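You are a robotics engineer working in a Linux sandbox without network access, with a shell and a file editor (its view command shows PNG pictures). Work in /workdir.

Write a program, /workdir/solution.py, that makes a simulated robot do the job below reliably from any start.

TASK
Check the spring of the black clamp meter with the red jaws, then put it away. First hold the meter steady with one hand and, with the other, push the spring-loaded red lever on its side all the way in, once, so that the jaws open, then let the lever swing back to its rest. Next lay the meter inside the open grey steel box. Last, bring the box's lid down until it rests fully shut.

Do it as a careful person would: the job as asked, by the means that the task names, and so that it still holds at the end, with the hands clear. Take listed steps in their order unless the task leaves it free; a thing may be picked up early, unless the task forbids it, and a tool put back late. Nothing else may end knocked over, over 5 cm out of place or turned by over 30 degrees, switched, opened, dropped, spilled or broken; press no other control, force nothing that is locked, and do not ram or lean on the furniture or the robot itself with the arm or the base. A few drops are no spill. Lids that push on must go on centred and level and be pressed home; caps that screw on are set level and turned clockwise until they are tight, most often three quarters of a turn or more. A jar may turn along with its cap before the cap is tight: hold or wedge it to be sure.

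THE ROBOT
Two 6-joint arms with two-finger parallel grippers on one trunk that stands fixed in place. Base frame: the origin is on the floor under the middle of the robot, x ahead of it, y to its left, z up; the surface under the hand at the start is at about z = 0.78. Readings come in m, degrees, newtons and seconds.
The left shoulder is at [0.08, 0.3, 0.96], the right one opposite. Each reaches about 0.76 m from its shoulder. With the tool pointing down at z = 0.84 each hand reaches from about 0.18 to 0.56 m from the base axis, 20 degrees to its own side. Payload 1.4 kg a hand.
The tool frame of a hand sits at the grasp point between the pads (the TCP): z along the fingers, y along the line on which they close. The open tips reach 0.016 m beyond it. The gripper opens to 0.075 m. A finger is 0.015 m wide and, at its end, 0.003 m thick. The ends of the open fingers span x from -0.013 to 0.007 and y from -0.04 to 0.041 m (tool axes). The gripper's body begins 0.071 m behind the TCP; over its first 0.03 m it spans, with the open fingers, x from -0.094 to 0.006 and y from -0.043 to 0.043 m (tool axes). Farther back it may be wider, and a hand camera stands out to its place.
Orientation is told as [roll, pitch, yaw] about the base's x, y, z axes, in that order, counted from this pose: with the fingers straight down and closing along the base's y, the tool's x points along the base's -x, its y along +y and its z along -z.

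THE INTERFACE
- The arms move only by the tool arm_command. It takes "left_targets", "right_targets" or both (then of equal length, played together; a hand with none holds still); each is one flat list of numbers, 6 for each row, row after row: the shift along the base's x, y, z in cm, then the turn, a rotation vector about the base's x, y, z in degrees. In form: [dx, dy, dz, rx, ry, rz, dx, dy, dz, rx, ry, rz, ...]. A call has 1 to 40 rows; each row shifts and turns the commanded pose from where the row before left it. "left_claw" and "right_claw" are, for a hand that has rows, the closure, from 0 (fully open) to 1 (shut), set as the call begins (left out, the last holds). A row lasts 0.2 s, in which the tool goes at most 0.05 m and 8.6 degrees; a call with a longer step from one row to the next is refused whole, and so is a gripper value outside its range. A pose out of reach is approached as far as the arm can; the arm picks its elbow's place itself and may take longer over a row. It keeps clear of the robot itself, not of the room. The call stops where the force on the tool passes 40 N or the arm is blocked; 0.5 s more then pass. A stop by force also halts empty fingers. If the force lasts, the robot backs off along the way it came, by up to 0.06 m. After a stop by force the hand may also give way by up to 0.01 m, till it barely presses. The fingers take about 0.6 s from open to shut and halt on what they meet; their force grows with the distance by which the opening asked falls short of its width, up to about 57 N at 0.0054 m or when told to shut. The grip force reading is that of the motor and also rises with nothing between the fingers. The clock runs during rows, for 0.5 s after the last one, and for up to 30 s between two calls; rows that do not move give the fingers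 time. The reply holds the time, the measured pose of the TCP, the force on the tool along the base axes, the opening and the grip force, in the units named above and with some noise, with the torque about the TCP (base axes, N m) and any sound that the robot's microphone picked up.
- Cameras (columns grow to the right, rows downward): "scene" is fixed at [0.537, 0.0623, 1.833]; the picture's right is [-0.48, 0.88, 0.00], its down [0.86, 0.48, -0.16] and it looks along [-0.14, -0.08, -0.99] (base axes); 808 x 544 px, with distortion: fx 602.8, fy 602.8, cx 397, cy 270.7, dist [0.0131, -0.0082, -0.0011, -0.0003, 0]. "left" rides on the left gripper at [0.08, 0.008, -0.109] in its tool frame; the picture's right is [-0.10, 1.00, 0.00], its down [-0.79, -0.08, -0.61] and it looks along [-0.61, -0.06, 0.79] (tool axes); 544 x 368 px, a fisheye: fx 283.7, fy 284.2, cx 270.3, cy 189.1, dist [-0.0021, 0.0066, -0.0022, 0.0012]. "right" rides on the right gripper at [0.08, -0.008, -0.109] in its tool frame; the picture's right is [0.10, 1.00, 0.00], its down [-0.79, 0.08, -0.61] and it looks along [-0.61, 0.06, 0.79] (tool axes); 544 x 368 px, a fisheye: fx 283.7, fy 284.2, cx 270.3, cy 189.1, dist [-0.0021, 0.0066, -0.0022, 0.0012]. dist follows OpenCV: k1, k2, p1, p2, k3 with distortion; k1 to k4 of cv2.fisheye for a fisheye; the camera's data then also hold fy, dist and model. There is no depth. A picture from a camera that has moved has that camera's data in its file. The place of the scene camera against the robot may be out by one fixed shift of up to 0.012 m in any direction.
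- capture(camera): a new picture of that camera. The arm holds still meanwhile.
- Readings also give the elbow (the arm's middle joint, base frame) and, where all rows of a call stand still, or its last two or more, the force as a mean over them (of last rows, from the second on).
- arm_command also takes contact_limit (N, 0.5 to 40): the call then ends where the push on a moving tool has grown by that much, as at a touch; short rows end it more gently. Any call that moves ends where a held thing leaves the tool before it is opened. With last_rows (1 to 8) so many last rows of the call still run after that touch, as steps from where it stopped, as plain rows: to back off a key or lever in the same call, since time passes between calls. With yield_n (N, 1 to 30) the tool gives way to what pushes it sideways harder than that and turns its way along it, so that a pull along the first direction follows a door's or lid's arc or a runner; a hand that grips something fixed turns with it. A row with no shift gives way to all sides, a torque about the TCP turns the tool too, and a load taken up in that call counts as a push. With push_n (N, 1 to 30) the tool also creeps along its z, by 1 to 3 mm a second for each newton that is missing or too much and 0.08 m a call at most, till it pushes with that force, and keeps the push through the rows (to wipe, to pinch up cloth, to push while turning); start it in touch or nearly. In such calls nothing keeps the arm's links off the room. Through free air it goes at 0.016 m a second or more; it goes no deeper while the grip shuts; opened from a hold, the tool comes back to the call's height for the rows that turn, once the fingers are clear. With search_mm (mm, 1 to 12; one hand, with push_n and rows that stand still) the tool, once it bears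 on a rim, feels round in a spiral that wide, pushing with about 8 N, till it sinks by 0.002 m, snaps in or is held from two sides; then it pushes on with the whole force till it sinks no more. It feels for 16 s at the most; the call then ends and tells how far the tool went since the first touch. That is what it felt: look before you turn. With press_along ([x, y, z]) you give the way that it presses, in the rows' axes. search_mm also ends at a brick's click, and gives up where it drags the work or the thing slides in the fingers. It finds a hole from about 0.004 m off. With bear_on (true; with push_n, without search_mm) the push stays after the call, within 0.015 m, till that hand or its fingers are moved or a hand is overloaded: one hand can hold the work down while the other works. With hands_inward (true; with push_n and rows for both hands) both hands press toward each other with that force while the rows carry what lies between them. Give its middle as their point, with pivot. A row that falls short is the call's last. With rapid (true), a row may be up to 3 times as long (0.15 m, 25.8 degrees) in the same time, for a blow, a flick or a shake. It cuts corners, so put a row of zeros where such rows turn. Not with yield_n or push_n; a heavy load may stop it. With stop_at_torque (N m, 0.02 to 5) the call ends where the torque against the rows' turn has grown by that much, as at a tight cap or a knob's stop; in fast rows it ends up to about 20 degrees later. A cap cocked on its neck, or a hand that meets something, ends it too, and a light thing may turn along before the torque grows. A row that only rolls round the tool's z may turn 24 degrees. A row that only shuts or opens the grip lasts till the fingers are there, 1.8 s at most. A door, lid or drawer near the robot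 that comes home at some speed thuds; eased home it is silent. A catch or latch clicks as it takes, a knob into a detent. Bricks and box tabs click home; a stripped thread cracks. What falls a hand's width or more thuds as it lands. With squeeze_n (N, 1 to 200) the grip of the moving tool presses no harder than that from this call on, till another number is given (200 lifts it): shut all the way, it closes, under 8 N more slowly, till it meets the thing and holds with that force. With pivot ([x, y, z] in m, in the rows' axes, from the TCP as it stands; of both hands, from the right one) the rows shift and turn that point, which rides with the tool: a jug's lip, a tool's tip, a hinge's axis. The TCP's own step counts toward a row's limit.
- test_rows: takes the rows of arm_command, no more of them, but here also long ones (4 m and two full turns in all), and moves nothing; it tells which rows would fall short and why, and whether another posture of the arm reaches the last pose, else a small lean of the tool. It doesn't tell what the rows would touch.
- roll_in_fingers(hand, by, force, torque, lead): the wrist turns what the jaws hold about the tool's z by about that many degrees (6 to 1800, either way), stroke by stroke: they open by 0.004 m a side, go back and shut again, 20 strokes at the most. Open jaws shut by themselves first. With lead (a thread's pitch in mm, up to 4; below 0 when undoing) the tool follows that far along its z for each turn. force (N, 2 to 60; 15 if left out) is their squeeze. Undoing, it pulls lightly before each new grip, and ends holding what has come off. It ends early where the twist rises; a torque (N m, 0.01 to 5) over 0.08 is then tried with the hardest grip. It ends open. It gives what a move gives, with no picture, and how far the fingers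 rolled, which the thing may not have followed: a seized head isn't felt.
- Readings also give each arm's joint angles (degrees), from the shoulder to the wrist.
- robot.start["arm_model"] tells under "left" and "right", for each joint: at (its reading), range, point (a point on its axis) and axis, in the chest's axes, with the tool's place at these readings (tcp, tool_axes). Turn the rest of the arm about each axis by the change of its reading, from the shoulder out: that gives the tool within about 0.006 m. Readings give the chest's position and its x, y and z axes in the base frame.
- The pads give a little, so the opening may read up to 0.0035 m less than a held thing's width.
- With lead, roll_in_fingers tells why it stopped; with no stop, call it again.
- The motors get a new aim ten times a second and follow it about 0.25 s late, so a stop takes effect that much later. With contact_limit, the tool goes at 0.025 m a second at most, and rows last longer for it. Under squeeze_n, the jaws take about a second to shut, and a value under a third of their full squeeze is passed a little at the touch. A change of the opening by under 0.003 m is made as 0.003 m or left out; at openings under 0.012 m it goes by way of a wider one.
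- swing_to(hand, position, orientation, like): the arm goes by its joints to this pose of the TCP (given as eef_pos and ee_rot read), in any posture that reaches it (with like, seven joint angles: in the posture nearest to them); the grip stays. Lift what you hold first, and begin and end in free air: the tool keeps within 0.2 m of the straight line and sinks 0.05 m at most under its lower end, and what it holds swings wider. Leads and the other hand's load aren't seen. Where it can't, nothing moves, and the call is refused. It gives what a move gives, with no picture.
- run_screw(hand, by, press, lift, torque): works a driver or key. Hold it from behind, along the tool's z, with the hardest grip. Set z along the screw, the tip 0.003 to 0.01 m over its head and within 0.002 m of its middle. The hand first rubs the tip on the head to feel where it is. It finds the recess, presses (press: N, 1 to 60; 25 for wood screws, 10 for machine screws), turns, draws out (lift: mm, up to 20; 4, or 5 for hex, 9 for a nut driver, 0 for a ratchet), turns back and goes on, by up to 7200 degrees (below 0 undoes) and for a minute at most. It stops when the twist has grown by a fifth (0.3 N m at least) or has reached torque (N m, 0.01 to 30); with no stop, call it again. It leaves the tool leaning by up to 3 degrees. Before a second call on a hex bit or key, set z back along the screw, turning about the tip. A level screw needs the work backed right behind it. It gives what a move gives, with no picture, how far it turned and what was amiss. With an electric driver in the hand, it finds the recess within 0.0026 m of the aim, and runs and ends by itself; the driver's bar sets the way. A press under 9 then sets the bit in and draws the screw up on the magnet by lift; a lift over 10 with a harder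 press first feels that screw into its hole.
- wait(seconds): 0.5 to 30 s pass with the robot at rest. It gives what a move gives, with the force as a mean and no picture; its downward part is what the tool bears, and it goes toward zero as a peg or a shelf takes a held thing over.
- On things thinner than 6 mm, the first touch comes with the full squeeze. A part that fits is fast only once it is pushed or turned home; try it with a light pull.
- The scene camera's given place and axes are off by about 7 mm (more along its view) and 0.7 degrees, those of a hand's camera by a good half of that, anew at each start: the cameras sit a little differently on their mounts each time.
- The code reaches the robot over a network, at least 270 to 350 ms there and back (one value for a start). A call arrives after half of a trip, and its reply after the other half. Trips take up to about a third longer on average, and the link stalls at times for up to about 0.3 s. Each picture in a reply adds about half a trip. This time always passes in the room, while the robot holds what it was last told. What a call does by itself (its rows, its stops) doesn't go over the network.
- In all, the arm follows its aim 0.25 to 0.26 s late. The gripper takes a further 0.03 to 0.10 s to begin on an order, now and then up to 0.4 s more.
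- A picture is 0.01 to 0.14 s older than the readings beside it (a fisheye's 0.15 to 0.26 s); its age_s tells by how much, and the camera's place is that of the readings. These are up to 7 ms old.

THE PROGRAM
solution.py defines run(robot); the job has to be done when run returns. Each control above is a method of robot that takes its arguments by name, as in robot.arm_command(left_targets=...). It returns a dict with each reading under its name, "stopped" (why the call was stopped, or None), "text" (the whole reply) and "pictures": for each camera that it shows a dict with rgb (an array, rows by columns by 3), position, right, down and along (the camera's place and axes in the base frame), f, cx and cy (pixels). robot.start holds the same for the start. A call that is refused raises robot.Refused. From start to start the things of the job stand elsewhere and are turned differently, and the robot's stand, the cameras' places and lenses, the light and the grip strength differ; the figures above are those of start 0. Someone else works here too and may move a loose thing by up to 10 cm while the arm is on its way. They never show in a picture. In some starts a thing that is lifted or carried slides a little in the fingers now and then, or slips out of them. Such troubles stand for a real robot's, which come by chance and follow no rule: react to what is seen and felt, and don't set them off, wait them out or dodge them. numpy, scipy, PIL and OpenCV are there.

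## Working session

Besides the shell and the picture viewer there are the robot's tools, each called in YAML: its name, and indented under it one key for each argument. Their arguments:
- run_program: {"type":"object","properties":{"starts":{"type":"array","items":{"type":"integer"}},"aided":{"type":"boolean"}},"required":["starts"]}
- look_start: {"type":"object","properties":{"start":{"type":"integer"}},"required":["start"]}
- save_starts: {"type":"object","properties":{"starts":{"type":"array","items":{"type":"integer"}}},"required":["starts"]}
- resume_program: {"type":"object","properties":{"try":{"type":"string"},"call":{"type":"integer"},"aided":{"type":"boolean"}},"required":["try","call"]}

Start 0 reads:
t: 0.0
left_eef_pos: [0.3071, 0.2981, 0.8852]
left_ee_rot: [-0.3, -0.4, -0.3]
left_force: [0.3, -1.3, -0.4]
left_torque: [-0.01, 0.03, -0.03]
left_finger_gap: 0.0751
left_grasp_force: 0.1
left_joint angles: [0.2, 7.9, 0.0, 118.2, 53.6, 89.7, -0.1]
left_elbow: [0.116, 0.3002, 1.2221]
right_eef_pos: [0.3978, -0.3025, 0.8848]
right_ee_rot: [-0.4, -0.2, 0.0]
right_force: [-0.2, 0.3, -0.4]
right_torque: [-0.02, 0.03, -0.01]
right_finger_gap: 0.0751
right_grasp_force: 0.0
right_joint angles: [-0.2, 26.8, 0.0, 93.3, 59.8, 90.4, -0.2]
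right_elbow: [0.1989, -0.3, 1.1961]
chest position: [0.0, 0.0001, 0.9599]
chest axes: [[1.0, 0.0, 0.0], [0.0, 1.0, 0.0], [0.0, 0.0, 1.0]]
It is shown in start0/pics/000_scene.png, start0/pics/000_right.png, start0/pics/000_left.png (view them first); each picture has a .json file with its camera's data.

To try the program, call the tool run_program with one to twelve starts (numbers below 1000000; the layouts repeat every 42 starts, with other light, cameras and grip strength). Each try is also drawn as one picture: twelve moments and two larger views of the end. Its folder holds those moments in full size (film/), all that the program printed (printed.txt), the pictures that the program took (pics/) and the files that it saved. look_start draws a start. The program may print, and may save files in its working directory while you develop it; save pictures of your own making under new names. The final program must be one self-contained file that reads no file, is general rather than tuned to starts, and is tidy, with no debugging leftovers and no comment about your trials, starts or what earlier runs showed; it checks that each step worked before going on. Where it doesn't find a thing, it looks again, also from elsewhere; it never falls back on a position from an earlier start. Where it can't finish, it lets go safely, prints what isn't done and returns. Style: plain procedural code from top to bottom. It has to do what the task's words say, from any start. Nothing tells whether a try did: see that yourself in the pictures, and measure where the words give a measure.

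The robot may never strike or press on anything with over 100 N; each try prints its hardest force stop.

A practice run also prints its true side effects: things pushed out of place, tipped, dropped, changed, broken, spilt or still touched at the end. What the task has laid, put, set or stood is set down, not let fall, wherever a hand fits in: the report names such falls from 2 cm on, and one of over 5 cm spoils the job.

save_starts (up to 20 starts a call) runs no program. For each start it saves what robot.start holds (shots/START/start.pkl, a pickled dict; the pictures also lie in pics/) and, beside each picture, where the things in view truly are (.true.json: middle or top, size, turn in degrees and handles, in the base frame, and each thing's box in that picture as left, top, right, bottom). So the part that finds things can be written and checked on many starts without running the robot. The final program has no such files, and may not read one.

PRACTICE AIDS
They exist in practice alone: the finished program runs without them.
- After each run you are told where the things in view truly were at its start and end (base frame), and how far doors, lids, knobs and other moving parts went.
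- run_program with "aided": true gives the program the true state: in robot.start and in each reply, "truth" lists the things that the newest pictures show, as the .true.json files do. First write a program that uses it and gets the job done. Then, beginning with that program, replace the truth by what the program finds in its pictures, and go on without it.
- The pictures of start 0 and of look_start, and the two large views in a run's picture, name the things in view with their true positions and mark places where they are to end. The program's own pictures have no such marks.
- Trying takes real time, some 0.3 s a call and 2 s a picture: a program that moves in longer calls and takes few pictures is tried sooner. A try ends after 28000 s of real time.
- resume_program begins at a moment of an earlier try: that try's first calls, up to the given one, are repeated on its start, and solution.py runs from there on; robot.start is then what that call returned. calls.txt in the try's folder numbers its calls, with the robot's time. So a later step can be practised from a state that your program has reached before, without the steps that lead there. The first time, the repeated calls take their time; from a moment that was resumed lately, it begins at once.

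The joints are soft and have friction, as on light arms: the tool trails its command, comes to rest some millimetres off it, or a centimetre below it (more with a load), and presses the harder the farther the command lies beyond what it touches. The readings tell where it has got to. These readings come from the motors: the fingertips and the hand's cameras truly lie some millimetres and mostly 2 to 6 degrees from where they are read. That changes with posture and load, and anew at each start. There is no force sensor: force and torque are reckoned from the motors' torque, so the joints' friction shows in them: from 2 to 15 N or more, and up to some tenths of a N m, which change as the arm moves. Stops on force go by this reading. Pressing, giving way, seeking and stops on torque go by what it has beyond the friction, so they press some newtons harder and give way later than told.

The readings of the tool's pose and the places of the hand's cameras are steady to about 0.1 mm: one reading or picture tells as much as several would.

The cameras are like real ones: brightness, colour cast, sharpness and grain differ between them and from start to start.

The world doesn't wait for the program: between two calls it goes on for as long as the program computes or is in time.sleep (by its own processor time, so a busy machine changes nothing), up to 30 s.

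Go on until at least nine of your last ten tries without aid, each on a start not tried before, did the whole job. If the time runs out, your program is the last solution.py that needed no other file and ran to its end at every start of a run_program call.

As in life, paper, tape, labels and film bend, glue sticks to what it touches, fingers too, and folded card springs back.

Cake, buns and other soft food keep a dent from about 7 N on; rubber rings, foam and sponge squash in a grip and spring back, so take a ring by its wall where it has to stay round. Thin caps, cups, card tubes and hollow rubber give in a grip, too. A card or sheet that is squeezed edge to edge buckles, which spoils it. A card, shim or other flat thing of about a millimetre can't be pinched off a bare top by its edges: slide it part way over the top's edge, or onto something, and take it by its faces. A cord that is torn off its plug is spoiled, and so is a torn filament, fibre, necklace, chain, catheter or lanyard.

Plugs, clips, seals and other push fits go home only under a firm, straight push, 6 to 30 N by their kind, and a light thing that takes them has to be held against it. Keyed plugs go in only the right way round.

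```bash
cd /workdir; ls -laR . | head -50; cat start0/pics/*.json; nproc; python3 -c "import cv2, scipy, numpy; print(cv2.__version__, scipy.__version__, numpy.__version__)"; pip list 2>/dev/null
```

```text
.:
total 16
drwxr-xr-x  4 agent agent 4096 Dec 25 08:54 .
drwxr-xr-x 22 root  root  4096 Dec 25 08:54 ..
drwxr-xr-x  2 agent agent 4096 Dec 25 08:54 pics
drwxr-xr-x  3 agent agent 4096 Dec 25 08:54 start0

./pics:
total 8
drwxr-xr-x 2 agent agent 4096 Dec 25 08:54 .
drwxr-xr-x 4 agent agent 4096 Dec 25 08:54 ..

./start0:
total 12
drwxr-xr-x 3 agent agent 4096 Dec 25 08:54 .
drwxr-xr-x 4 agent agent 4096 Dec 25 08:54 ..
drwxr-xr-x 2 agent agent 4096 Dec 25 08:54 pics

./start0/pics:
total 1224
drwxr-xr-x 2 agent agent   4096 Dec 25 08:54 .
drwxr-xr-x 3 agent agent   4096 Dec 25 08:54 ..
-rw-r--r-- 1 agent agent    274 Jan  1  1970 000_left.json
-rw-r--r-- 1 agent agent 264939 Jan  1  1970 000_left.png
-rw-r--r-- 1 agent agent    277 Jan  1  1970 000_right.json
-rw-r--r-- 1 agent agent 278090 Jan  1  1970 000_right.png
-rw-r--r-- 1 agent agent    273 Jan  1  1970 000_scene.json
-rw-r--r-- 1 agent agent 686679 Jan  1  1970 000_scene.png
{"position": [0.2257, 0.3071, 0.9942], "right": [0.1021, 0.9948, -0.004], "down": [0.7838, -0.078, 0.616], "along": [0.6125, -0.0661, -0.7877], "f": 283.7, "cx": 270.3, "cy": 189.1, "fy": 284.2, "dist": [-0.0021, 0.0066, -0.0022, 0.0012], "model": "fisheye", "age_s": 0.215}{"position": [0.3163, -0.3098, 0.9944], "right": [-0.0988, 0.9951, -0.0061], "down": [0.7863, 0.0818, 0.6124], "along": [0.6099, 0.0557, -0.7905], "f": 283.7, "cx": 270.3, "cy": 189.1, "fy": 284.2, "dist": [-0.0021, 0.0066, -0.0022, 0.0012], "model": "fisheye", "age_s": 0.171}{"position": [0.537, 0.0623, 1.833], "right": [-0.4828, 0.8757, 0.0], "down": [0.865, 0.477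, -0.1556], "along": [-0.1363, -0.0751, -0.9878], "f": 602.8, "cx": 397.0, "cy": 270.7, "fy": 602.8, "dist": [0.0131, -0.0082, -0.0011, -0.0003, 0], "model": "radial", "age_s": 0.06}2
4.12.0 1.16.1 2.3.5
```

View /workdir/start0/pics/000_scene.png

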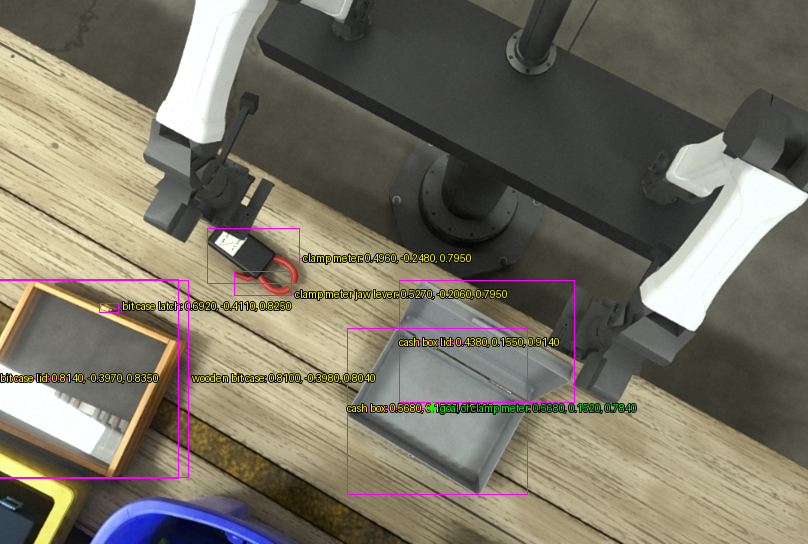

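View /workdir/start0/pics/000_right.png

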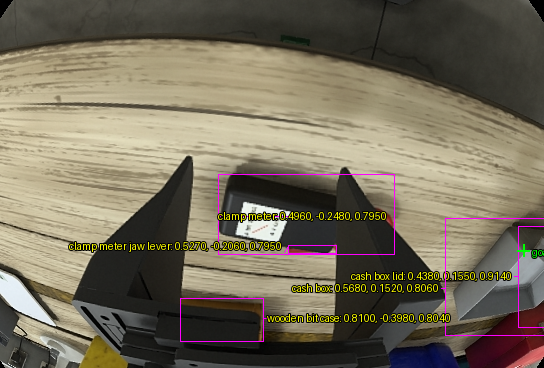

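View /workdir/start0/pics/000_left.png

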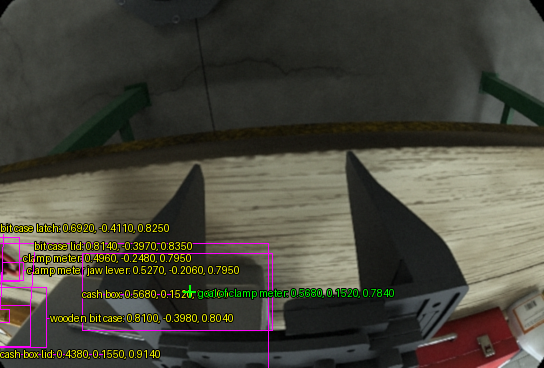

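save_starts:
  starts: [0,1,2,3,4,5,6,7,8,9,10,11,12,13,14,15,16,17,18,19]

```text
shots/0: start.pkl, pics/000_scene.true.json, pics/000_right.true.json, pics/000_left.true.json
start 1: the simulator could not run this start; take another
shots/2: start.pkl, pics/000_scene.true.json, pics/000_right.true.json, pics/000_left.true.json
shots/3: start.pkl, pics/000_scene.true.json, pics/000_right.true.json, pics/000_left.true.json
shots/4: start.pkl, pics/000_scene.true.json, pics/000_right.true.json, pics/000_left.true.json
shots/5: start.pkl, pics/000_scene.true.json, pics/000_right.true.json, pics/000_left.true.json
shots/6: start.pkl, pics/000_scene.true.json, pics/000_right.true.json, pics/000_left.true.json
shots/7: start.pkl, pics/000_scene.true.json, pics/000_right.true.json, pics/000_left.true.json
shots/8: start.pkl, pics/000_scene.true.json, pics/000_right.true.json, pics/000_left.true.json
shots/9: start.pkl, pics/000_scene.true.json, pics/000_right.true.json, pics/000_left.true.json
shots/10: start.pkl, pics/000_scene.true.json, pics/000_right.true.json, pics/000_left.true.json
shots/11: start.pkl, pics/000_scene.true.json, pics/000_right.true.json, pics/000_left.true.json
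shots/12: start.pkl, pics/000_scene.true.json, pics/000_right.true.json, pics/000_left.true.json
shots/13: start.pkl, pics/000_scene.true.json, pics/000_right.true.json, pics/000_left.true.json
shots/14: start.pkl, pics/000_scene.true.json, pics/000_right.true.json, pics/000_left.true.json
shots/15: start.pkl, pics/000_scene.true.json, pics/000_right.true.json, pics/000_left.true.json
shots/16: start.pkl, pics/000_scene.true.json, pics/000_right.true.json, pics/000_left.true.json
shots/17: start.pkl, pics/000_scene.true.json, pics/000_right.true.json, pics/000_left.true.json
shots/18: start.pkl, pics/000_scene.true.json, pics/000_right.true.json, pics/000_left.true.json
shots/19: start.pkl, pics/000_scene.true.json, pics/000_right.true.json, pics/000_left.true.json
```

save_starts:
  starts: [20,21,22,23,24,25,26,27,28,29,30,31,32,33,34,35,36,37,38,39]

```text
shots/20: start.pkl, pics/000_scene.true.json, pics/000_right.true.json, pics/000_left.true.json
shots/21: start.pkl, pics/000_scene.true.json, pics/000_right.true.json, pics/000_left.true.json
shots/22: start.pkl, pics/000_scene.true.json, pics/000_right.true.json, pics/000_left.true.json
shots/23: start.pkl, pics/000_scene.true.json, pics/000_right.true.json, pics/000_left.true.json
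shots/24: start.pkl, pics/000_scene.true.json, pics/000_right.true.json, pics/000_left.true.json
shots/25: start.pkl, pics/000_scene.true.json, pics/000_right.true.json, pics/000_left.true.json
shots/26: start.pkl, pics/000_scene.true.json, pics/000_right.true.json, pics/000_left.true.json
shots/27: start.pkl, pics/000_scene.true.json, pics/000_right.true.json, pics/000_left.true.json
shots/28: start.pkl, pics/000_scene.true.json, pics/000_right.true.json, pics/000_left.true.json
shots/29: start.pkl, pics/000_scene.true.json, pics/000_right.true.json, pics/000_left.true.json
shots/30: start.pkl, pics/000_scene.true.json, pics/000_right.true.json, pics/000_left.true.json
shots/31: start.pkl, pics/000_scene.true.json, pics/000_right.true.json, pics/000_left.true.json
shots/32: start.pkl, pics/000_scene.true.json, pics/000_right.true.json, pics/000_left.true.json
shots/33: start.pkl, pics/000_scene.true.json, pics/000_right.true.json, pics/000_left.true.json
shots/34: start.pkl, pics/000_scene.true.json, pics/000_right.true.json, pics/000_left.true.json
shots/35: start.pkl, pics/000_scene.true.json, pics/000_right.true.json, pics/000_left.true.json
shots/36: start.pkl, pics/000_scene.true.json, pics/000_right.true.json, pics/000_left.true.json
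shots/37: start.pkl, pics/000_scene.true.json, pics/000_right.true.json, pics/000_left.true.json
shots/38: start.pkl, pics/000_scene.true.json, pics/000_right.true.json, pics/000_left.true.json
shots/39: start.pkl, pics/000_scene.true.json, pics/000_right.true.json, pics/000_left.true.json
```

```bash
cd /workdir; ls shots/0 shots/0/pics; cat shots/0/pics/000_scene.true.json; python3 -c "
import pickle
s=pickle.load(open('shots/0/start.pkl','rb'))
for k,v in s.items():
    if k=='pictures':
        for c,p in v.items(): print(c,{a:(b if a!='rgb' else b.shape) for a,b in p.items()})
    else: print(k,repr(v))
"
```

```text
shots/0:
pics
start.pkl

shots/0/pics:
000_left.json
000_left.png
000_left.true.json
000_right.json
000_right.png
000_right.true.json
000_scene.json
000_scene.png
000_scene.true.json
{"time_s": 0.0, "things": [{"name": "clamp meter", "centre": [0.496, -0.248, 0.795], "size": [0.175, 0.065, 0.03], "yaw": 83.0, "tilt": 0, "foot_top_z": [0.78, 0.81], "box": [207, 228, 299, 283]}, {"name": "clamp meter jaw lever", "centre": [0.527, -0.206, 0.795], "handles": [[0.539, -0.259, 0.795]], "moves": "turns", "axis": [0.0, 0.0, -1.0], "pivot": [0.521, -0.226, 0.795], "now": -0.0, "shut_open": [0.0, 24.0], "box": [234, 271, 291, 295]}, {"name": "cash box", "top": [0.568, 0.152, 0.784], "size": [0.229, 0.147], "yaw": 89.0}, {"name": "cash box lid", "centre": [0.438, 0.155, 0.914], "handles": [[0.431, 0.155, 1.0]], "moves": "turns", "axis": [-0.02, -1.0, 0.0], "pivot": [0.482, 0.154, 0.834], "now": 105.0, "shut_open": [0.0, 105.0], "box": [399, 280, 574, 402]}, {"name": "cash box", "centre": [0.568, 0.152, 0.806], "size": [0.25, 0.168, 0.053], "yaw": 89.0, "tilt": 0, "foot_top_z": [0.78, 0.833], "box": [347, 328, 527, 494]}, {"name": "bit case latch", "centre": [0.692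, -0.411, 0.825], "handles": [[0.688, -0.412, 0.818]], "moves": "turns", "axis": [-0.11, 0.99, 0.0], "pivot": [0.692, -0.411, 0.834], "now": -0.0, "shut_open": [0.0, 100.0], "box": [99, 303, 118, 312]}, {"name": "bit case lid", "centre": [0.814, -0.397, 0.835], "handles": [[0.703, -0.46, 0.834]], "moves": "turns", "axis": [-0.11, 0.99, 0.0], "pivot": [0.932, -0.384, 0.828], "now": -0.0, "shut_open": [0.0, 100.0], "box": [-18, 279, 178, 478]}, {"name": "wooden bit case", "centre": [0.81, -0.398, 0.804], "size": [0.27, 0.242, 0.048], "yaw": -83.0, "tilt": 0, "foot_top_z": [0.78, 0.828], "box": [-18, 280, 188, 477]}]}stopped None
text 't: 0.0\nleft_eef_pos: [0.3071, 0.2981, 0.8852]\nleft_ee_rot: [-0.3, -0.4, -0.3]\nleft_force: [0.3, -1.3, -0.4]\nleft_torque: [-0.01, 0.03, -0.03]\nleft_finger_gap: 0.0751\nleft_grasp_force: 0.1\nleft_joint angles: [0.2, 7.9, 0.0, 118.2, 53.6, 89.7, -0.1]\nleft_elbow: [0.116, 0.3002, 1.2221]\nright_eef_pos: [0.3978, -0.3025, 0.8848]\nright_ee_rot: [-0.4, -0.2, 0.0]\nright_force: [-0.2, 0.3, -0.4]\nright_torque: [-0.02, 0.03, -0.01]\nright_finger_gap: 0.0751\nright_grasp_force: 0.0\nright_joint angles: [-0.2, 26.8, 0.0, 93.3, 59.8, 90.4, -0.2]\nright_elbow: [0.1989, -0.3, 1.1961]\nchest position: [0.0, 0.0001, 0.9599]\nchest axes: [[1.0, 0.0, 0.0], [0.0, 1.0, 0.0], [0.0, 0.0, 1.0]]'
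t 0.0
left_eef_pos [0.3071, 0.2981, 0.8852]
left_ee_rot [-0.3, -0.4, -0.3]
left_force [0.3, -1.3, -0.4]
left_torque [-0.01, 0.03, -0.03]
left_finger_gap 0.0751
left_grasp_force 0.1
left_joint angles [0.2, 7.9, 0.0, 118.2, 53.6, 89.7, -0.1]
left_elbow [0.116, 0.3002, 1.2221]
right_eef_pos [0.3978, -0.3025, 0.8848]
right_ee_rot [-0.4, -0.2, 0.0]
right_force [-0.2, 0.3, -0.4]
right_torque [-0.02, 0.03, -0.01]
right_finger_gap 0.0751
right_grasp_force 0.0
right_joint angles [-0.2, 26.8, 0.0, 93.3, 59.8, 90.4, -0.2]
right_elbow [0.1989, -0.3, 1.1961]
chest position [0.0, 0.0001, 0.9599]
chest axes [[1.0, 0.0, 0.0], [0.0, 1.0, 0.0], [0.0, 0.0, 1.0]]
scene {'position': array([0.537 , 0.0623, 1.833 ]), 'right': array([-0.4828,  0.8757,  0.    ]), 'down': array([ 0.865 ,  0.477 , -0.1556]), 'along': array([-0.1363, -0.0751, -0.9878]), 'f': 602.8, 'cx': 397.0, 'cy': 270.7, 'fy': 602.8, 'dist': array([ 0.0131, -0.0082, -0.0011, -0.0003,  0.    ]), 'model': 'radial', 'age_s': 0.06, 'rgb': (544, 808, 3)}
right {'position': array([ 0.3163, -0.3098,  0.9944]), 'right': array([-0.0988,  0.9951, -0.0061]), 'down': array([0.7863, 0.0818, 0.6124]), 'along': array([ 0.6099,  0.0557, -0.7905]), 'f': 283.7, 'cx': 270.3, 'cy': 189.1, 'fy': 284.2, 'dist': array([-0.0021,  0.0066, -0.0022,  0.0012]), 'model': 'fisheye', 'age_s': 0.171, 'rgb': (368, 544, 3)}
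left {'position': array([0.2257, 0.3071, 0.9942]), 'right': array([ 0.1021,  0.9948, -0.004 ]), 'down': array([ 0.7838, -0.078 ,  0.616 ]), 'along': array([ 0.6125, -0.0661, -0.7877]), 'f': 283.7, 'cx': 270.3, 'cy': 189.1, 'fy': 284.2, 'dist': array([-0.0021,  0.0066, -0.0022,  0.0012]), 'model': 'fisheye', 'age_s': 0.215, 'rgb': (368, 544, 3)}
arm_model {'left': {'at': [0.23, 7.88, 0.0, 118.17, 53.55, 89.7, -0.08], 'range': [[-148.0, 173.0], [-88.0, 118.0], [0.0, 0.0], [2.0, 175.0], [-88.0, 88.0], [2.0, 178.0], [-118.0, 118.0]], 'point': [[0.06, 0.3, -0.0409], [0.08, 0.2999, 0.0], [0.08, 0.2999, 0.0], [0.1162, 0.2997, 0.2615], [0.3496, 0.2988, 0.1658], [0.3896, 0.2987, 0.0921], [0.3503, 0.2986, 0.0565]], 'axis': [[0.0, 0.0, -1.0], [0.0041, 1.0, 0.0], [0.0, 0.0, 0.0], [0.0041, 1.0, 0.0], [0.0041, 1.0, 0.0], [1.0, -0.0041, 0.0069], [-0.0069, 0.0052, 1.0]], 'slides': [False, False, False, False, False, False, False], 'tcp': [0.3073, 0.2982, -0.0748], 'tool_axes': [[-1.0, 0.0055, -0.0069], [0.0056, 1.0, -0.0052], [0.0069, -0.0052, -1.0]]}, 'right': {'at': [-0.21, 26.76, 0.0, 93.26, 59.79, 90.4, -0.24], 'range': [[-148.0, 173.0], [-88.0, 118.0], [0.0, 0.0], [2.0, 175.0], [-88.0, 88.0], [2.0, 178.0], [-118.0, 118.0]], 'point': [[0.06, -0.3, -0.0409], [0.08, -0.3, 0.0], [0.08, -0.3, 0.0], [0.1989, -0.3005, 0.2357], [0.441, -0.3013, 0.1651], [0.4808, -0.3015, 0.0912], [0.4414, -0.3016, 0.0558]], 'axis': [[0.0, 0.0, 1.0], [0.0036, 1.0, 0.0], [0.0, 0.0, 0.0], [0.0036, 1.0, 0.0], [0.0036, 1.0, 0.0], [-1.0, 0.0036, -0.0032], [0.0032, -0.0069, -1.0]], 'slides': [False, False, False, False, False, False, False], 'tcp': [0.3978, -0.3025, -0.0753], 'tool_axes': [[-1.0, -0.0007, -0.0032], [-0.0006, 1.0, -0.0069], [0.0032, -0.0069, -1.0]]}}
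```

```bash
cd /workdir; mkdir -p dev view; cat > dev/summ.py <<'E'
import json,glob,pickle,os,numpy as np
for s in sorted(int(d) for d in os.listdir('shots')):
    f=f'shots/{s}/pics/000_scene.true.json'
    if not os.path.exists(f): continue
    T=json.load(open(f))['things']
    st=pickle.load(open(f'shots/{s}/start.pkl','rb'))
    print('==',s,'L',st['left_eef_pos'],'R',st['right_eef_pos'],'chest',st['chest position'],'cam',st['pictures']['scene']['position'],st['pictures']['scene']['rgb'].shape, st['pictures']['scene']['f'])
    for t in T:
        if 'clamp' in t['name'] or 'cash' in t['name']:
            print('   ',{k:v for k,v in t.items() if k not in('box','moves','tilt')})
    print('    others',[t['name'] for t in T if not('clamp' in t['name'] or 'cash' in t['name'])])
E
python3 dev/summ.py | cut -c1-260 | head -150
```

```text
== 0 L [0.3071, 0.2981, 0.8852] R [0.3978, -0.3025, 0.8848] chest [0.0, 0.0001, 0.9599] cam [0.537  0.0623 1.833 ] (544, 808, 3) 602.8
    {'name': 'clamp meter', 'centre': [0.496, -0.248, 0.795], 'size': [0.175, 0.065, 0.03], 'yaw': 83.0, 'foot_top_z': [0.78, 0.81]}
    {'name': 'clamp meter jaw lever', 'centre': [0.527, -0.206, 0.795], 'handles': [[0.539, -0.259, 0.795]], 'axis': [0.0, 0.0, -1.0], 'pivot': [0.521, -0.226, 0.795], 'now': -0.0, 'shut_open': [0.0, 24.0]}
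    {'name': 'cash box', 'top': [0.568, 0.152, 0.784], 'size': [0.229, 0.147], 'yaw': 89.0}
    {'name': 'cash box lid', 'centre': [0.438, 0.155, 0.914], 'handles': [[0.431, 0.155, 1.0]], 'axis': [-0.02, -1.0, 0.0], 'pivot': [0.482, 0.154, 0.834], 'now': 105.0, 'shut_open': [0.0, 105.0]}
    {'name': 'cash box', 'centre': [0.568, 0.152, 0.806], 'size': [0.25, 0.168, 0.053], 'yaw': 89.0, 'foot_top_z': [0.78, 0.833]}
    others ['bit case latch', 'bit case lid', 'wooden bit case']
== 2 L [0.3967, 0.3017, 0.8847] R [0.398, -0.3027, 0.8843] chest [-0.0001, 0.0, 0.9601] cam [0.5342 0.1314 1.8169] (544, 808, 3) 638.3
    {'name': 'clamp meter', 'centre': [0.4, -0.275, 0.795], 'size': [0.175, 0.065, 0.03], 'yaw': 75.0, 'foot_top_z': [0.78, 0.81]}
    {'name': 'clamp meter jaw lever', 'centre': [0.437, -0.237, 0.795], 'handles': [[0.441, -0.292, 0.795]], 'axis': [0.0, 0.0, -1.0], 'pivot': [0.428, -0.256, 0.795], 'now': -0.0, 'shut_open': [0.0, 24.0]}
    {'name': 'cash box', 'top': [0.448, 0.069, 0.784], 'size': [0.229, 0.147], 'yaw': -11.0}
    {'name': 'cash box lid', 'centre': [0.473, 0.197, 0.914], 'handles': [[0.474, 0.203, 1.0]], 'axis': [-0.98, 0.19, 0.0], 'pivot': [0.464, 0.153, 0.834], 'now': 105.0, 'shut_open': [0.0, 105.0]}
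    {'name': 'cash box', 'centre': [0.448, 0.069, 0.806], 'size': [0.25, 0.168, 0.053], 'yaw': -11.0, 'foot_top_z': [0.78, 0.833]}
    others ['bit case latch', 'bit case lid', 'wooden bit case', 'grinding point', 'grinding point', 'grinding point', 'grinding point', 'grinding point', 'grinding point', 'grinding point']
== 3 L [0.3967, 0.2971, 0.885] R [0.3979, -0.2989, 0.8845] chest [0.0001, -0.0001, 0.9599] cam [0.2711 0.035  1.834 ] (544, 808, 3) 735.6
    {'name': 'clamp meter', 'centre': [0.543, -0.211, 0.795], 'size': [0.175, 0.065, 0.03], 'yaw': -119.0, 'foot_top_z': [0.78, 0.81]}
    {'name': 'clamp meter jaw lever', 'centre': [0.498, -0.238, 0.795], 'handles': [[0.507, -0.184, 0.795]], 'axis': [0.0, 0.0, -1.0], 'pivot': [0.511, -0.222, 0.795], 'now': -0.0, 'shut_open': [0.0, 24.0]}
    {'name': 'cash box', 'top': [0.533, 0.058, 0.784], 'size': [0.229, 0.147], 'yaw': -50.0}
    {'name': 'cash box lid', 'centre': [0.632, 0.142, 0.914], 'handles': [[0.637, 0.147, 1.0]], 'axis': [-0.65, 0.76, 0.0], 'pivot': [0.598, 0.114, 0.834], 'now': 105.0, 'shut_open': [0.0, 105.0]}
    {'name': 'cash box', 'centre': [0.533, 0.058, 0.806], 'size': [0.25, 0.168, 0.053], 'yaw': -50.0, 'foot_top_z': [0.78, 0.833]}
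    others ['bit case latch', 'inner red case latch']
== 4 L [0.3988, 0.3018, 0.8847] R [0.3971, -0.3003, 0.8845] chest [-0.0, 0.0, 0.9599] cam [0.3705 0.1171 1.7694] (544, 808, 3) 730.5
    {'name': 'clamp meter', 'centre': [0.517, -0.142, 0.795], 'size': [0.175, 0.065, 0.03], 'yaw': 139.0, 'foot_top_z': [0.78, 0.81]}
    {'name': 'clamp meter jaw lever', 'centre': [0.5, -0.092, 0.795], 'handles': [[0.55, -0.112, 0.795]], 'axis': [0.0, 0.0, -1.0], 'pivot': [0.512, -0.108, 0.795], 'now': -0.0, 'shut_open': [0.0, 24.0]}
    {'name': 'cash box', 'top': [0.542, 0.118, 0.784], 'size': [0.229, 0.147], 'yaw': 166.0}
    {'name': 'cash box lid', 'centre': [0.51, -0.008, 0.914], 'handles': [[0.508, -0.014, 1.0]], 'axis': [0.97, -0.25, 0.0], 'pivot': [0.521, 0.035, 0.834], 'now': 105.0, 'shut_open': [0.0, 105.0]}
    {'name': 'cash box', 'centre': [0.542, 0.118, 0.806], 'size': [0.25, 0.168, 0.053], 'yaw': 166.0, 'foot_top_z': [0.78, 0.833]}
    others ['inner red case latch', 'bit case lid', 'wooden bit case']
== 5 L [0.292, 0.3774, 0.8859] R [0.3975, -0.2998, 0.8853] chest [0.0001, 0.0001, 0.96] cam [ 0.223  -0.1576  1.7969] (544, 808, 3) 483.1
    {'name': 'clamp meter', 'centre': [0.382, -0.101, 0.795], 'size': [0.175, 0.065, 0.03], 'yaw': -9.0, 'foot_top_z': [0.78, 0.81]}
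    {'name': 'clamp meter jaw lever', 'centre': [0.423, -0.134, 0.795], 'handles': [[0.37, -0.144, 0.795]], 'axis': [0.0, 0.0, -1.0], 'pivot': [0.404, -0.127, 0.795], 'now': -0.0, 'shut_open': [0.0, 24.0]}
    {'name': 'cash box', 'top': [0.504, 0.213, 0.784], 'size': [0.229, 0.147], 'yaw': 59.0}
    {'name': 'cash box lid', 'centre': [0.392, 0.279, 0.914], 'handles': [[0.386, 0.283, 1.0]], 'axis': [-0.51, -0.86, 0.0], 'pivot': [0.43, 0.257, 0.834], 'now': 105.0, 'shut_open': [0.0, 105.0]}
    {'name': 'cash box', 'centre': [0.504, 0.213, 0.806], 'size': [0.25, 0.168, 0.053], 'yaw': 59.0, 'foot_top_z': [0.78, 0.833]}
    others ['bit case latch', 'bit case lid', 'wooden bit case', 'inner red case latch', 'grinding point', 'grinding point', 'grinding point', 'grinding point', 'grinding point', 'grinding point', 'grinding point']
== 6 L [0.309, 0.2984, 0.8856] R [0.3967, -0.3029, 0.8845] chest [-0.0, 0.0, 0.9598] cam [0.4631 0.0632 1.8492] (544, 808, 3) 654.2
    {'name': 'clamp meter', 'centre': [0.504, -0.084, 0.795], 'size': [0.175, 0.065, 0.03], 'yaw': 116.0, 'foot_top_z': [0.78, 0.81]}
    {'name': 'clamp meter jaw lever', 'centre': [0.508, -0.031, 0.795], 'handles': [[0.546, -0.07, 0.795]], 'axis': [0.0, 0.0, -1.0], 'pivot': [0.513, -0.052, 0.795], 'now': -0.0, 'shut_open': [0.0, 24.0]}
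    {'name': 'cash box', 'top': [0.409, 0.216, 0.784], 'size': [0.229, 0.147], 'yaw': -34.0}
    {'name': 'cash box lid', 'centre': [0.482, 0.324, 0.914], 'handles': [[0.486, 0.329, 1.0]], 'axis': [-0.83, 0.56, 0.0], 'pivot': [0.457, 0.287, 0.834], 'now': 105.0, 'shut_open': [0.0, 105.0]}
    {'name': 'cash box', 'centre': [0.409, 0.216, 0.806], 'size': [0.25, 0.168, 0.053], 'yaw': -34.0, 'foot_top_z': [0.78, 0.833]}
    others ['bit case latch', 'bit case lid', 'wooden bit case', 'inner red case latch', 'grinding point']
== 7 L [0.3974, 0.3028, 0.8862] R [0.3986, -0.2997, 0.8845] chest [-0.0, 0.0001, 0.96] cam [ 0.2002 -0.0976  1.7386] (544, 808, 3) 535.7
    {'name': 'clamp meter', 'centre': [0.453, -0.177, 0.795], 'size': [0.175, 0.065, 0.03], 'yaw': -176.0, 'foot_top_z': [0.78, 0.81]}
    {'name': 'clamp meter jaw lever', 'centre': [0.406, -0.154, 0.795], 'handles': [[0.456, -0.133, 0.795]], 'axis': [0.0, 0.0, -1.0], 'pivot': [0.427, -0.157, 0.795], 'now': -0.0, 'shut_open': [0.0, 24.0]}
    {'name': 'cash box', 'top': [0.534, 0.022, 0.784], 'size': [0.229, 0.147], 'yaw': -69.0}
    {'name': 'cash box lid', 'centre': [0.656, 0.068, 0.914], 'handles': [[0.662, 0.07, 1.0]], 'axis': [-0.35, 0.94, 0.0], 'pivot': [0.614, 0.052, 0.834], 'now': 105.0, 'shut_open': [0.0, 105.0]}
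    {'name': 'cash box', 'centre': [0.534, 0.022, 0.806], 'size': [0.25, 0.168, 0.053], 'yaw': -69.0, 'foot_top_z': [0.78, 0.833]}
    others ['bit case latch', 'inner red case latch', 'bit case lid', 'wooden bit case', 'grinding point', 'grinding point', 'grinding point', 'grinding point', 'grinding point', 'outer red case latch', 'grinding point']
== 8 L [0.3971, 0.3007, 0.8851] R [0.3972, -0.2999, 0.8842] chest [0.0, 0.0001, 0.96] cam [0.391  0.261  1.7791] (544, 808, 3) 683.0
    {'name': 'clamp meter', 'centre': [0.493, -0.23, 0.795], 'size': [0.175, 0.065, 0.03], 'yaw': 11.0, 'foot_top_z': [0.78, 0.81]}
    {'name': 'clamp meter jaw lever', 'centre': [0.543, -0.247, 0.795], 'handles': [[0.496, -0.274, 0.795]], 'axis': [0.0, 0.0, -1.0], 'pivot': [0.522, -0.247, 0.795], 'now': -0.0, 'shut_open': [0.0, 24.0]}
    {'name': 'cash box', 'top': [0.533, 0.132, 0.784], 'size': [0.229, 0.147], 'yaw': 122.0}
    {'name': 'cash box lid', 'centre': [0.423, 0.062, 0.914], 'handles': [[0.418, 0.059, 1.0]], 'axis': [0.54, -0.84, 0.0], 'pivot': [0.46, 0.086, 0.834], 'now': 105.0, 'shut_open': [0.0, 105.0]}
    {'name': 'cash box', 'centre': [0.533, 0.132, 0.806], 'size': [0.25, 0.168, 0.053], 'yaw': 122.0, 'foot_top_z': [0.78, 0.833]}
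    others ['bit case latch', 'bit case lid']
== 9 L [0.4974, 0.299, 0.8703] R [0.3964, -0.2996, 0.8844] chest [-0.0001, 0.0001, 0.9599] cam [0.5332 0.2071 1.7806] (544, 808, 3) 697.1
    {'name': 'clamp meter', 'centre': [0.456, -0.132, 0.795], 'size': [0.175, 0.065, 0.03], 'yaw': 92.0, 'foot_top_z': [0.78, 0.81]}
    {'name': 'clamp meter jaw lever', 'centre': [0.48, -0.085, 0.795], 'handles': [[0.5, -0.136, 0.795]], 'axis': [0.0, 0.0, -1.0], 'pivot': [0.477, -0.106, 0.795], 'now': -0.0, 'shut_open': [0.0, 24.0]}
    {'name': 'cash box', 'top': [0.488, 0.172, 0.784], 'size': [0.229, 0.147], 'yaw': 78.0}
    {'name': 'cash box lid', 'centre': [0.361, 0.2, 0.914], 'handles': [[0.355, 0.201, 1.0]], 'axis': [-0.21, -0.98, 0.0], 'pivot': [0.404, 0.19, 0.834], 'now': 105.0, 'shut_open': [0.0, 105.0]}
    {'name': 'cash box', 'centre': [0.488, 0.172, 0.806], 'size': [0.25, 0.168, 0.053], 'yaw': 78.0, 'foot_top_z': [0.78, 0.833]}
    others ['bit case latch', 'inner red case latch', 'bit case lid', 'wooden bit case']
== 10 L [0.3995, 0.2977, 0.886] R [0.3977, -0.3003, 0.8843] chest [0.0, 0.0002, 0.9601] cam [ 0.3242 -0.071   1.8473] (544, 808, 3) 524.5
    {'name': 'clamp meter', 'centre': [0.436, -0.093, 0.795], 'size': [0.175, 0.065, 0.03], 'yaw': 135.0, 'foot_top_z': [0.78, 0.81]}
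    {'name': 'clamp meter jaw lever', 'centre': [0.422, -0.042, 0.795], 'handles': [[0.472, -0.065, 0.795]], 'axis': [0.0, 0.0, -1.0], 'pivot': [0.434, -0.059, 0.795], 'now': -0.0, 'shut_open': [0.0, 24.0]}
    {'name': 'cash box', 'top': [0.394, 0.249, 0.784], 'size': [0.229, 0.147], 'yaw': -91.0}
    {'name': 'cash box lid', 'centre': [0.524, 0.247, 0.914], 'handles': [[0.531, 0.247, 1.0]], 'axis': [0.02, 1.0, 0.0], 'pivot': [0.48, 0.248, 0.834], 'now': 105.0, 'shut_open': [0.0, 105.0]}
    {'name': 'cash box', 'centre': [0.394, 0.249, 0.806], 'size': [0.25, 0.168, 0.053], 'yaw': -91.0, 'foot_top_z': [0.78, 0.833]}
    others ['bit case latch', 'inner red case latch', 'bit case lid', 'wooden bit case', 'grinding point', 'grinding point', 'grinding point', 'grinding point', 'grinding point', 'grinding point']
== 11 L [0.3959, 0.2994, 0.8863] R [0.3966, -0.3002, 0.8843] chest [0.0001, -0.0, 0.9599] cam [ 0.0942 -0.0606  1.7718] (544, 808, 3) 578.3
    {'name': 'clamp meter', 'centre': [0.373, -0.166, 0.795], 'size': [0.175, 0.065, 0.03], 'yaw': 60.0, 'foot_top_z': [0.78, 0.81]}
    {'name': 'clamp meter jaw lever', 'centre': [0.419, -0.139, 0.795], 'handles': [[0.408, -0.193, 0.795]], 'axis': [0.0, 0.0, -1.0], 'pivot': [0.405, -0.155, 0.795], 'now': -0.0, 'shut_open': [0.0, 24.0]}
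    {'name': 'cash box', 'top': [0.41, 0.076, 0.784], 'size': [0.229, 0.147], 'yaw': -101.0}
    {'name': 'cash box lid', 'centre': [0.538, 0.051, 0.914], 'handles': [[0.544, 0.049, 1.0]], 'axis': [0.19, 0.98, 0.0], 'pivot': [0.494, 0.059, 0.834], 'now': 105.0, 'shut_open': [0.0, 105.0]}
    {'name': 'cash box', 'centre': [0.41, 0.076, 0.806], 'size': [0.25, 0.168, 0.053], 'yaw': -101.0, 'foot_top_z': [0.78, 0.833]}
    others ['bit case latch', 'inner red case latch', 'bit case lid', 'wooden bit case', 'grinding point', 'grinding point', 'grinding point', 'grinding point', 'grinding point', 'outer red case latch', 'grinding point']
== 12 L [0.399, 0.2976, 0.8846] R [0.3968, -0.2974, 0.8841] chest [-0.0001, 0.0, 0.9601] cam [ 0.3227 -0.1341  1.8555] (544, 808, 3) 630.1
    {'name': 'clamp meter', 'centre': [0.362, -0.252, 0.795], 'size': [0.175, 0.065, 0.03], 'yaw': -131.0, 'foot_top_z': [0.78, 0.81]}
    {'name': 'clamp meter jaw lever', 'centre': [0.312, -0.27, 0.795], 'handles': [[0.332, -0.219, 0.795]], 'axis': [0.0, 0.0, -1.0], 'pivot': [0.329, -0.257, 0.795], 'now': -0.0, 'shut_open': [0.0, 24.0]}
    {'name': 'cash box', 'top': [0.397, 0.2, 0.784], 'size': [0.229, 0.147], 'yaw': -88.0}
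    {'name': 'cash box lid', 'centre': [0.527, 0.204, 0.914], 'handles': [[0.534, 0.205, 1.0]], 'axis': [-0.03, 1.0, 0.0], 'pivot': [0.483, 0.203, 0.834], 'now': 105.0, 'shut_open': [0.0, 105.0]}
    {'name': 'cash box', 'centre': [0.397, 0.2, 0.806], 'size': [0.25, 0.168, 0.053], 'yaw': -88.0, 'foot_top_z': [0.78, 0.833]}
    others ['bit case latch', 'inner red case latch', 'bit case lid', 'wooden bit case', 'grinding point', 'grinding point', 'grinding point', 'grinding point', 'grinding point', 'grinding point']
== 13 L [0.3984, 0.3027, 0.8847] R [0.398, -0.3, 0.884] chest [0.0, -0.0001, 0.9597] cam [ 0.2306 -0.0235  1.8551] (544, 808, 3) 735.6
    {'name': 'clamp meter', 'centre': [0.517, -0.232, 0.795], 'size': [0.175, 0.065, 0.03], 'yaw': 43.0, 'foot_top_z': [0.78, 0.81]}
    {'name': 'clamp meter jaw lever', 'centre': [0.569, -0.22, 0.795], 'handles': [[0.544, -0.269, 0.795]], 'axis': [0.0, 0.0, -1.0], 'pivot': [0.551, -0.231, 0.795], 'now': -0.0, 'shut_open': [0.0, 24.0]}
    {'name': 'cash box', 'top': [0.476, 0.066, 0.784], 'size': [0.229, 0.147], 'yaw': -151.0}
    {'name': 'cash box lid', 'centre': [0.539, -0.048, 0.914], 'handles': [[0.542, -0.053, 1.0]], 'axis': [0.87, 0.49, 0.0], 'pivot': [0.518, -0.009, 0.834], 'now': 105.0, 'shut_open': [0.0, 105.0]}
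    {'name': 'cash box', 'centre': [0.476, 0.066, 0.806], 'size': [0.25, 0.168, 0.053], 'yaw': -151.0, 'foot_top_z': [0.78, 0.833]}
    others ['bit case latch', 'inner red case latch', 'bit case lid', 'wooden bit case', 'grinding point', 'grinding point', 'grinding point', 'grinding point', 'grinding point', 'outer red case latch', 'grinding point']
== 14 L [0.3076, 0.2991, 0.8842] R [0.3965, -0.2974, 0.8843] chest [0.0001, -0.0001, 0.96] cam [ 0.4068 -0.2223  1.7844] (544, 808, 3) 496.6
    {'name': 'clamp meter', 'centre': [0.597, -0.147, 0.795], 'size': [0.175, 0.065, 0.03], 'yaw': -34.0, 'foot_top_z': [0.78, 0.81]}
    {'name': 'clamp meter jaw lever', 'centre': [0.621, -0.194, 0.795], 'handles': [[0.568, -0.181, 0.795]], 'axis': [0.0, 0.0, -1.0], 'pivot': [0.606, -0.179, 0.795], 'now': -0.0, 'shut_open': [0.0, 24.0]}
    {'name': 'cash box', 'top': [0.564, 0.138, 0.784], 'size': [0.229, 0.147], 'yaw': -7.0}
    {'name': 'cash box lid', 'centre': [0.58, 0.267, 0.914], 'handles': [[0.581, 0.273, 1.0]], 'axis': [-0.99, 0.13, 0.0], 'pivot': [0.575, 0.223, 0.834], 'now': 105.0, 'shut_open': [0.0, 105.0]}
    {'name': 'cash box', 'centre': [0.564, 0.138, 0.806], 'size': [0.25, 0.168, 0.053], 'yaw': -7.0, 'foot_top_z': [0.78, 0.833]}
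    others ['bit case latch', 'bit case lid', 'wooden bit case']
== 15 L [0.3966, 0.3008, 0.8855] R [0.3966, -0.3003, 0.8845] chest [0.0001, -0.0, 0.9601] cam [0.6491 0.185  2.1679] (544, 808, 3) 735.6
    {'name': 'clamp meter', 'centre': [0.49, -0.166, 0.795], 'size': [0.175, 0.065, 0.03], 'yaw': 73.0, 'foot_top_z': [0.78, 0.81]}
    {'name': 'clamp meter jaw lever', 'centre': [0.528, -0.13, 0.795], 'handles': [[0.53, -0.185, 0.795]], 'axis': [0.0, 0.0, -1.0], 'pivot': [0.518, -0.149, 0.795], 'now': -0.0, 'shut_open': [0.0, 24.0]}
    {'name': 'cash box', 'top': [0.482, 0.287, 0.784], 'size': [0.229, 0.147], 'yaw': 179.0}
    {'name': 'cash box lid', 'centre': [0.48, 0.157, 0.914], 'handles': [[0.48, 0.15, 1.0]], 'axis': [1.0, -0.01, 0.0], 'pivot': [0.481, 0.201, 0.834], 'now': 105.0, 'shut_open': [0.0, 105.0]}
    {'name': 'cash box', 'centre': [0.482, 0.287, 0.806], 'size': [0.25, 0.168, 0.053], 'yaw': 179.0, 'foot_top_z': [0.78, 0.833]}
    others ['bit case latch', 'bit case lid', 'wooden bit case']
== 16 L [0.3948, 0.3027, 0.8881] R [0.3993, -0.3005, 0.886] chest [0.0002, -0.0001, 0.9599] cam [ 0.4882 -0.1585  1.8001] (544, 808, 3) 610.8
    {'name': 'clamp meter', 'centre': [0.542, -0.07, 0.795], 'size': [0.175, 0.065, 0.03], 'yaw': 39.0, 'foot_top_z': [0.78, 0.81]}
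    {'name': 'clamp meter jaw lever', 'centre': [0.595, -0.062, 0.795], 'handles': [[0.566, -0.108, 0.795]], 'axis': [0.0, 0.0, -1.0], 'pivot': [0.576, -0.072, 0.795], 'now': -0.0, 'shut_open': [0.0, 24.0]}
    {'name': 'cash box', 'top': [0.48, 0.177, 0.784], 'size': [0.229, 0.147], 'yaw': 95.0}
    {'name': 'cash box lid', 'centre': [0.35, 0.166, 0.914], 'handles': [[0.344, 0.166, 1.0]], 'axis': [0.08, -1.0, 0.0], 'pivot': [0.394, 0.17, 0.834], 'now': 105.0, 'shut_open': [0.0, 105.0]}
    {'name': 'cash box', 'centre': [0.48, 0.177, 0.806], 'size': [0.25, 0.168, 0.053], 'yaw': 95.0, 'foot_top_z': [0.78, 0.833]}
    others ['inner red case latch']
== 17 L [0.3064, 0.2978, 0.8852] R [0.3944, -0.3024, 0.8844] chest [-0.0001, 0.0001, 0.9599] cam [ 0.3244 -0.2836  1.7694] (544, 808, 3) 536.7
    {'name': 'clamp meter', 'centre': [0.541, -0.233, 0.795], 'size': [0.175, 0.065, 0.03], 'yaw': -170.0, 'foot_top_z': [0.78, 0.81]}
    {'name': 'clamp meter jaw lever', 'centre': [0.491, -0.215, 0.795], 'handles': [[0.539, -0.189, 0.795]], 'axis': [0.0, 0.0, -1.0], 'pivot': [0.512, -0.216, 0.795], 'now': -0.0, 'shut_open': [0.0, 24.0]}
    {'name': 'cash box', 'top': [0.576, 0.144, 0.784], 'size': [0.229, 0.147], 'yaw': 30.0}
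    {'name': 'cash box lid', 'centre': [0.511, 0.257, 0.914], 'handles': [[0.508, 0.263, 1.0]], 'axis': [-0.87, -0.5, 0.0], 'pivot': [0.533, 0.219, 0.834], 'now': 105.0, 'shut_open': [0.0, 105.0]}
    {'name': 'cash box', 'centre': [0.576, 0.144, 0.806], 'size': [0.25, 0.168, 0.053], 'yaw': 30.0, 'foot_top_z': [0.78, 0.833]}
    others ['bit case latch']
== 18 L [0.498, 0.2994, 0.8648] R [0.3995, -0.3003, 0.8847] chest [-0.0003, 0.0001, 0.96] cam [0.4682 0.0509 1.815 ] (544, 808, 3) 592.1
    {'name': 'clamp meter', 'centre': [0.402, -0.072, 0.795], 'size': [0.175, 0.065, 0.03], 'yaw': 142.0, 'foot_top_z': [0.78, 0.81]}
    {'name': 'clamp meter jaw lever', 'centre': [0.382, -0.023, 0.795], 'handles': [[0.434, -0.041, 0.795]], 'axis': [0.0, 0.0, -1.0], 'pivot': [0.396, -0.039, 0.795], 'now': -0.0, 'shut_open': [0.0, 24.0]}
    {'name': 'cash box', 'top': [0.543, 0.165, 0.784], 'size': [0.229, 0.147], 'yaw': 89.0}
    {'name': 'cash box lid', 'centre': [0.413, 0.168, 0.914], 'handles': [[0.406, 0.168, 1.0]], 'axis': [-0.02, -1.0, 0.0], 'pivot': [0.457, 0.167, 0.834], 'now': 105.0, 'shut_open': [0.0, 105.0]}
    {'name': 'cash box', 'centre': [0.543, 0.165, 0.807], 'size': [0.25, 0.168, 0.053], 'yaw': 89.0, 'foot_top_z': [0.78, 0.833]}
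    others ['inner red case latch', 'bit case latch', 'bit case lid', 'wooden bit case', 'red case lid', 'lot tag', 'steel case', 'grinding point', 'outer red case latch', 'grinding point', 'tag string']
== 19 L [0.3974, 0.3014, 0.8851] R [0.3944, -0.2999, 0.8847] chest [-0.0, 0.0002, 0.9601] cam [ 0.2507 -0.1697  1.7777] (544, 808, 3) 553.1
    {'name': 'clamp meter', 'centre': [0.467, -0.144, 0.795], 'size': [0.175, 0.065, 0.03], 'yaw': 126.0, 'foot_top_z': [0.78, 0.81]}
    {'name': 'clamp meter jaw lever', 'centre': [0.462, -0.092, 0.795], 'handles': [[0.507, -0.123, 0.795]], 'axis': [0.0, 0.0, -1.0], 'pivot': [0.471, -0.111, 0.795], 'now': -0.0, 'shut_open': [0.0, 24.0]}
    {'name': 'cash box', 'top': [0.502, 0.153, 0.784], 'size': [0.229, 0.147], 'yaw': -101.0}
    {'name': 'cash box lid', 'centre': [0.63, 0.128, 0.914], 'handles': [[0.636, 0.127, 1.0]], 'axis': [0.19, 0.98, 0.0], 'pivot': [0.586, 0.137, 0.834], 'now': 105.0, 'shut_open': [0.0, 105.0]}
    {'name': 'cash box', 'centre': [0.502, 0.153, 0.806], 'size': [0.25, 0.168, 0.053], 'yaw': -101.0, 'foot_top_z': [0.78, 0.833]}
    others ['bit case latch', 'inner red case latch', 'bit case lid']
== 20 L [0.3938, 0.3009, 0.8904] R [0.3967, -0.298, 0.8843] chest [-0.0001, 0.0002, 0.96] cam [0.2069 0.0302 1.8135] (544, 808, 3) 601.9
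    {'name': 'clamp meter', 'centre': [0.349, -0.186, 0.795], 'size': [0.175, 0.065, 0.03], 'yaw': -108.0, 'foot_top_z': [0.78, 0.81]}
    {'name': 'clamp meter jaw lever', 'centre': [0.31, -0.221, 0.795], 'handles': [[0.309, -0.166, 0.795]], 'axis': [0.0, 0.0, -1.0], 'pivot': [0.32, -0.203, 0.795], 'now': -0.0, 'shut_open': [0.0, 24.0]}
    {'name': 'cash box', 'top': [0.471, 0.078, 0.784], 'size': [0.229, 0.147], 'yaw': -174.0}
    {'name': 'cash box lid', 'centre': [0.485, -0.051, 0.914], 'handles': [[0.486, -0.058, 1.0]], 'axis': [0.99, 0.11, 0.0], 'pivot': [0.48, -0.007, 0.834], 'now': 105.0, 'shut_open': [0.0, 105.0]}
    {'name': 'cash box', 'centre': [0.471, 0.078, 0.806], 'size': [0.25, 0.168, 0.053], 'yaw': -174.0, 'foot_top_z': [0.78, 0.833]}
    others ['bit case latch', 'inner red case latch', 'bit case lid', 'wooden bit case', 'grinding point', 'grinding point', 'grinding point', 'grinding point', 'grinding point']
== 21 L [0.3967, 0.2999, 0.8849] R [0.3971, -0.3027, 0.8845] chest [-0.0001, 0.0002, 0.96] cam [0.214  0.0631 1.8337] (544, 808, 3) 607.6
    {'name': 'clamp meter', 'centre': [0.389, -0.3, 0.795], 'size': [0.175, 0.065, 0.03], 'yaw': 112.0, 'foot_top_z': [0.78, 0.81]}
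    {'name': 'clamp meter jaw lever', 'centre': [0.396, -0.248, 0.795], 'handles': [[0.432, -0.289, 0.795]], 'axis': [0.0, 0.0, -1.0], 'pivot': [0.4, -0.268, 0.795], 'now': -0.0, 'shut_open': [0.0, 24.0]}
    {'name': 'cash box', 'top': [0.48, 0.165, 0.784], 'size': [0.229, 0.147], 'yaw': -99.0}
    {'name': 'cash box lid', 'centre': [0.608, 0.145, 0.914], 'handles': [[0.615, 0.144, 1.0]], 'axis': [0.15, 0.99, 0.0], 'pivot': [0.565, 0.152, 0.834], 'now': 105.0, 'shut_open': [0.0, 105.0]}
    {'name': 'cash box', 'centre': [0.48, 0.165, 0.806], 'size': [0.25, 0.168, 0.053], 'yaw': -99.0, 'foot_top_z': [0.78, 0.833]}
    others ['bit case latch', 'inner red case latch', 'bit case lid', 'wooden bit case', 'grinding point', 'grinding point', 'grinding point', 'grinding point', 'grinding point', 'grinding point', 'grinding point']
== 22 L [0.3068, 0.2991, 0.8851] R [0.3963, -0.2983, 0.8844] chest [-0.0003, 0.0001, 0.9599] cam [0.5923 0.0303 1.88  ] (544, 808, 3) 735.6
    {'name': 'clamp meter', 'centre': [0.44, -0.259, 0.795], 'size': [0.175, 0.065, 0.03], 'yaw': 75.0, 'foot_top_z': [0.78, 0.81]}
    {'name': 'clamp meter jaw lever', 'centre': [0.477, -0.221, 0.795], 'handles': [[0.481, -0.276, 0.795]], 'axis': [0.0, 0.0, -1.0], 'pivot': [0.468, -0.24, 0.795], 'now': -0.0, 'shut_open': [0.0, 24.0]}
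```

```bash
cd /workdir; cat > dev/mont.py <<'E'
import sys,pickle,os,cv2,numpy as np
ss=[int(a) for a in sys.argv[2:]]
ims=[]
for s in ss:
    st=pickle.load(open(f'shots/{s}/start.pkl','rb'))
    im=cv2.resize(st['pictures']['scene']['rgb'][:,:,::-1].copy(),(640,430),interpolation=cv2.INTER_AREA)
    cv2.putText(im,str(s),(5,25),0,0.9,(0,255,255),2)
    ims.append(im)
while len(ims)%3: ims.append(np.zeros_like(ims[0]))
cv2.imwrite(sys.argv[1],np.vstack([np.hstack(ims[i:i+3]) for i in range(0,len(ims),3)]))
E
python3 dev/mont.py view/m1.png 0 2 3 4 5 6 7 8 9; python3 dev/mont.py view/m2.png 10 11 12 13 14 15 16 17 18;  python3 dev/mont.py view/m3.png 19 20 21 22 23 24 25 26 27; python3 dev/mont.py view/m4.png 28 29 30 31 32 33 34 35 36 37 38 39
```

```text
(no output)
```

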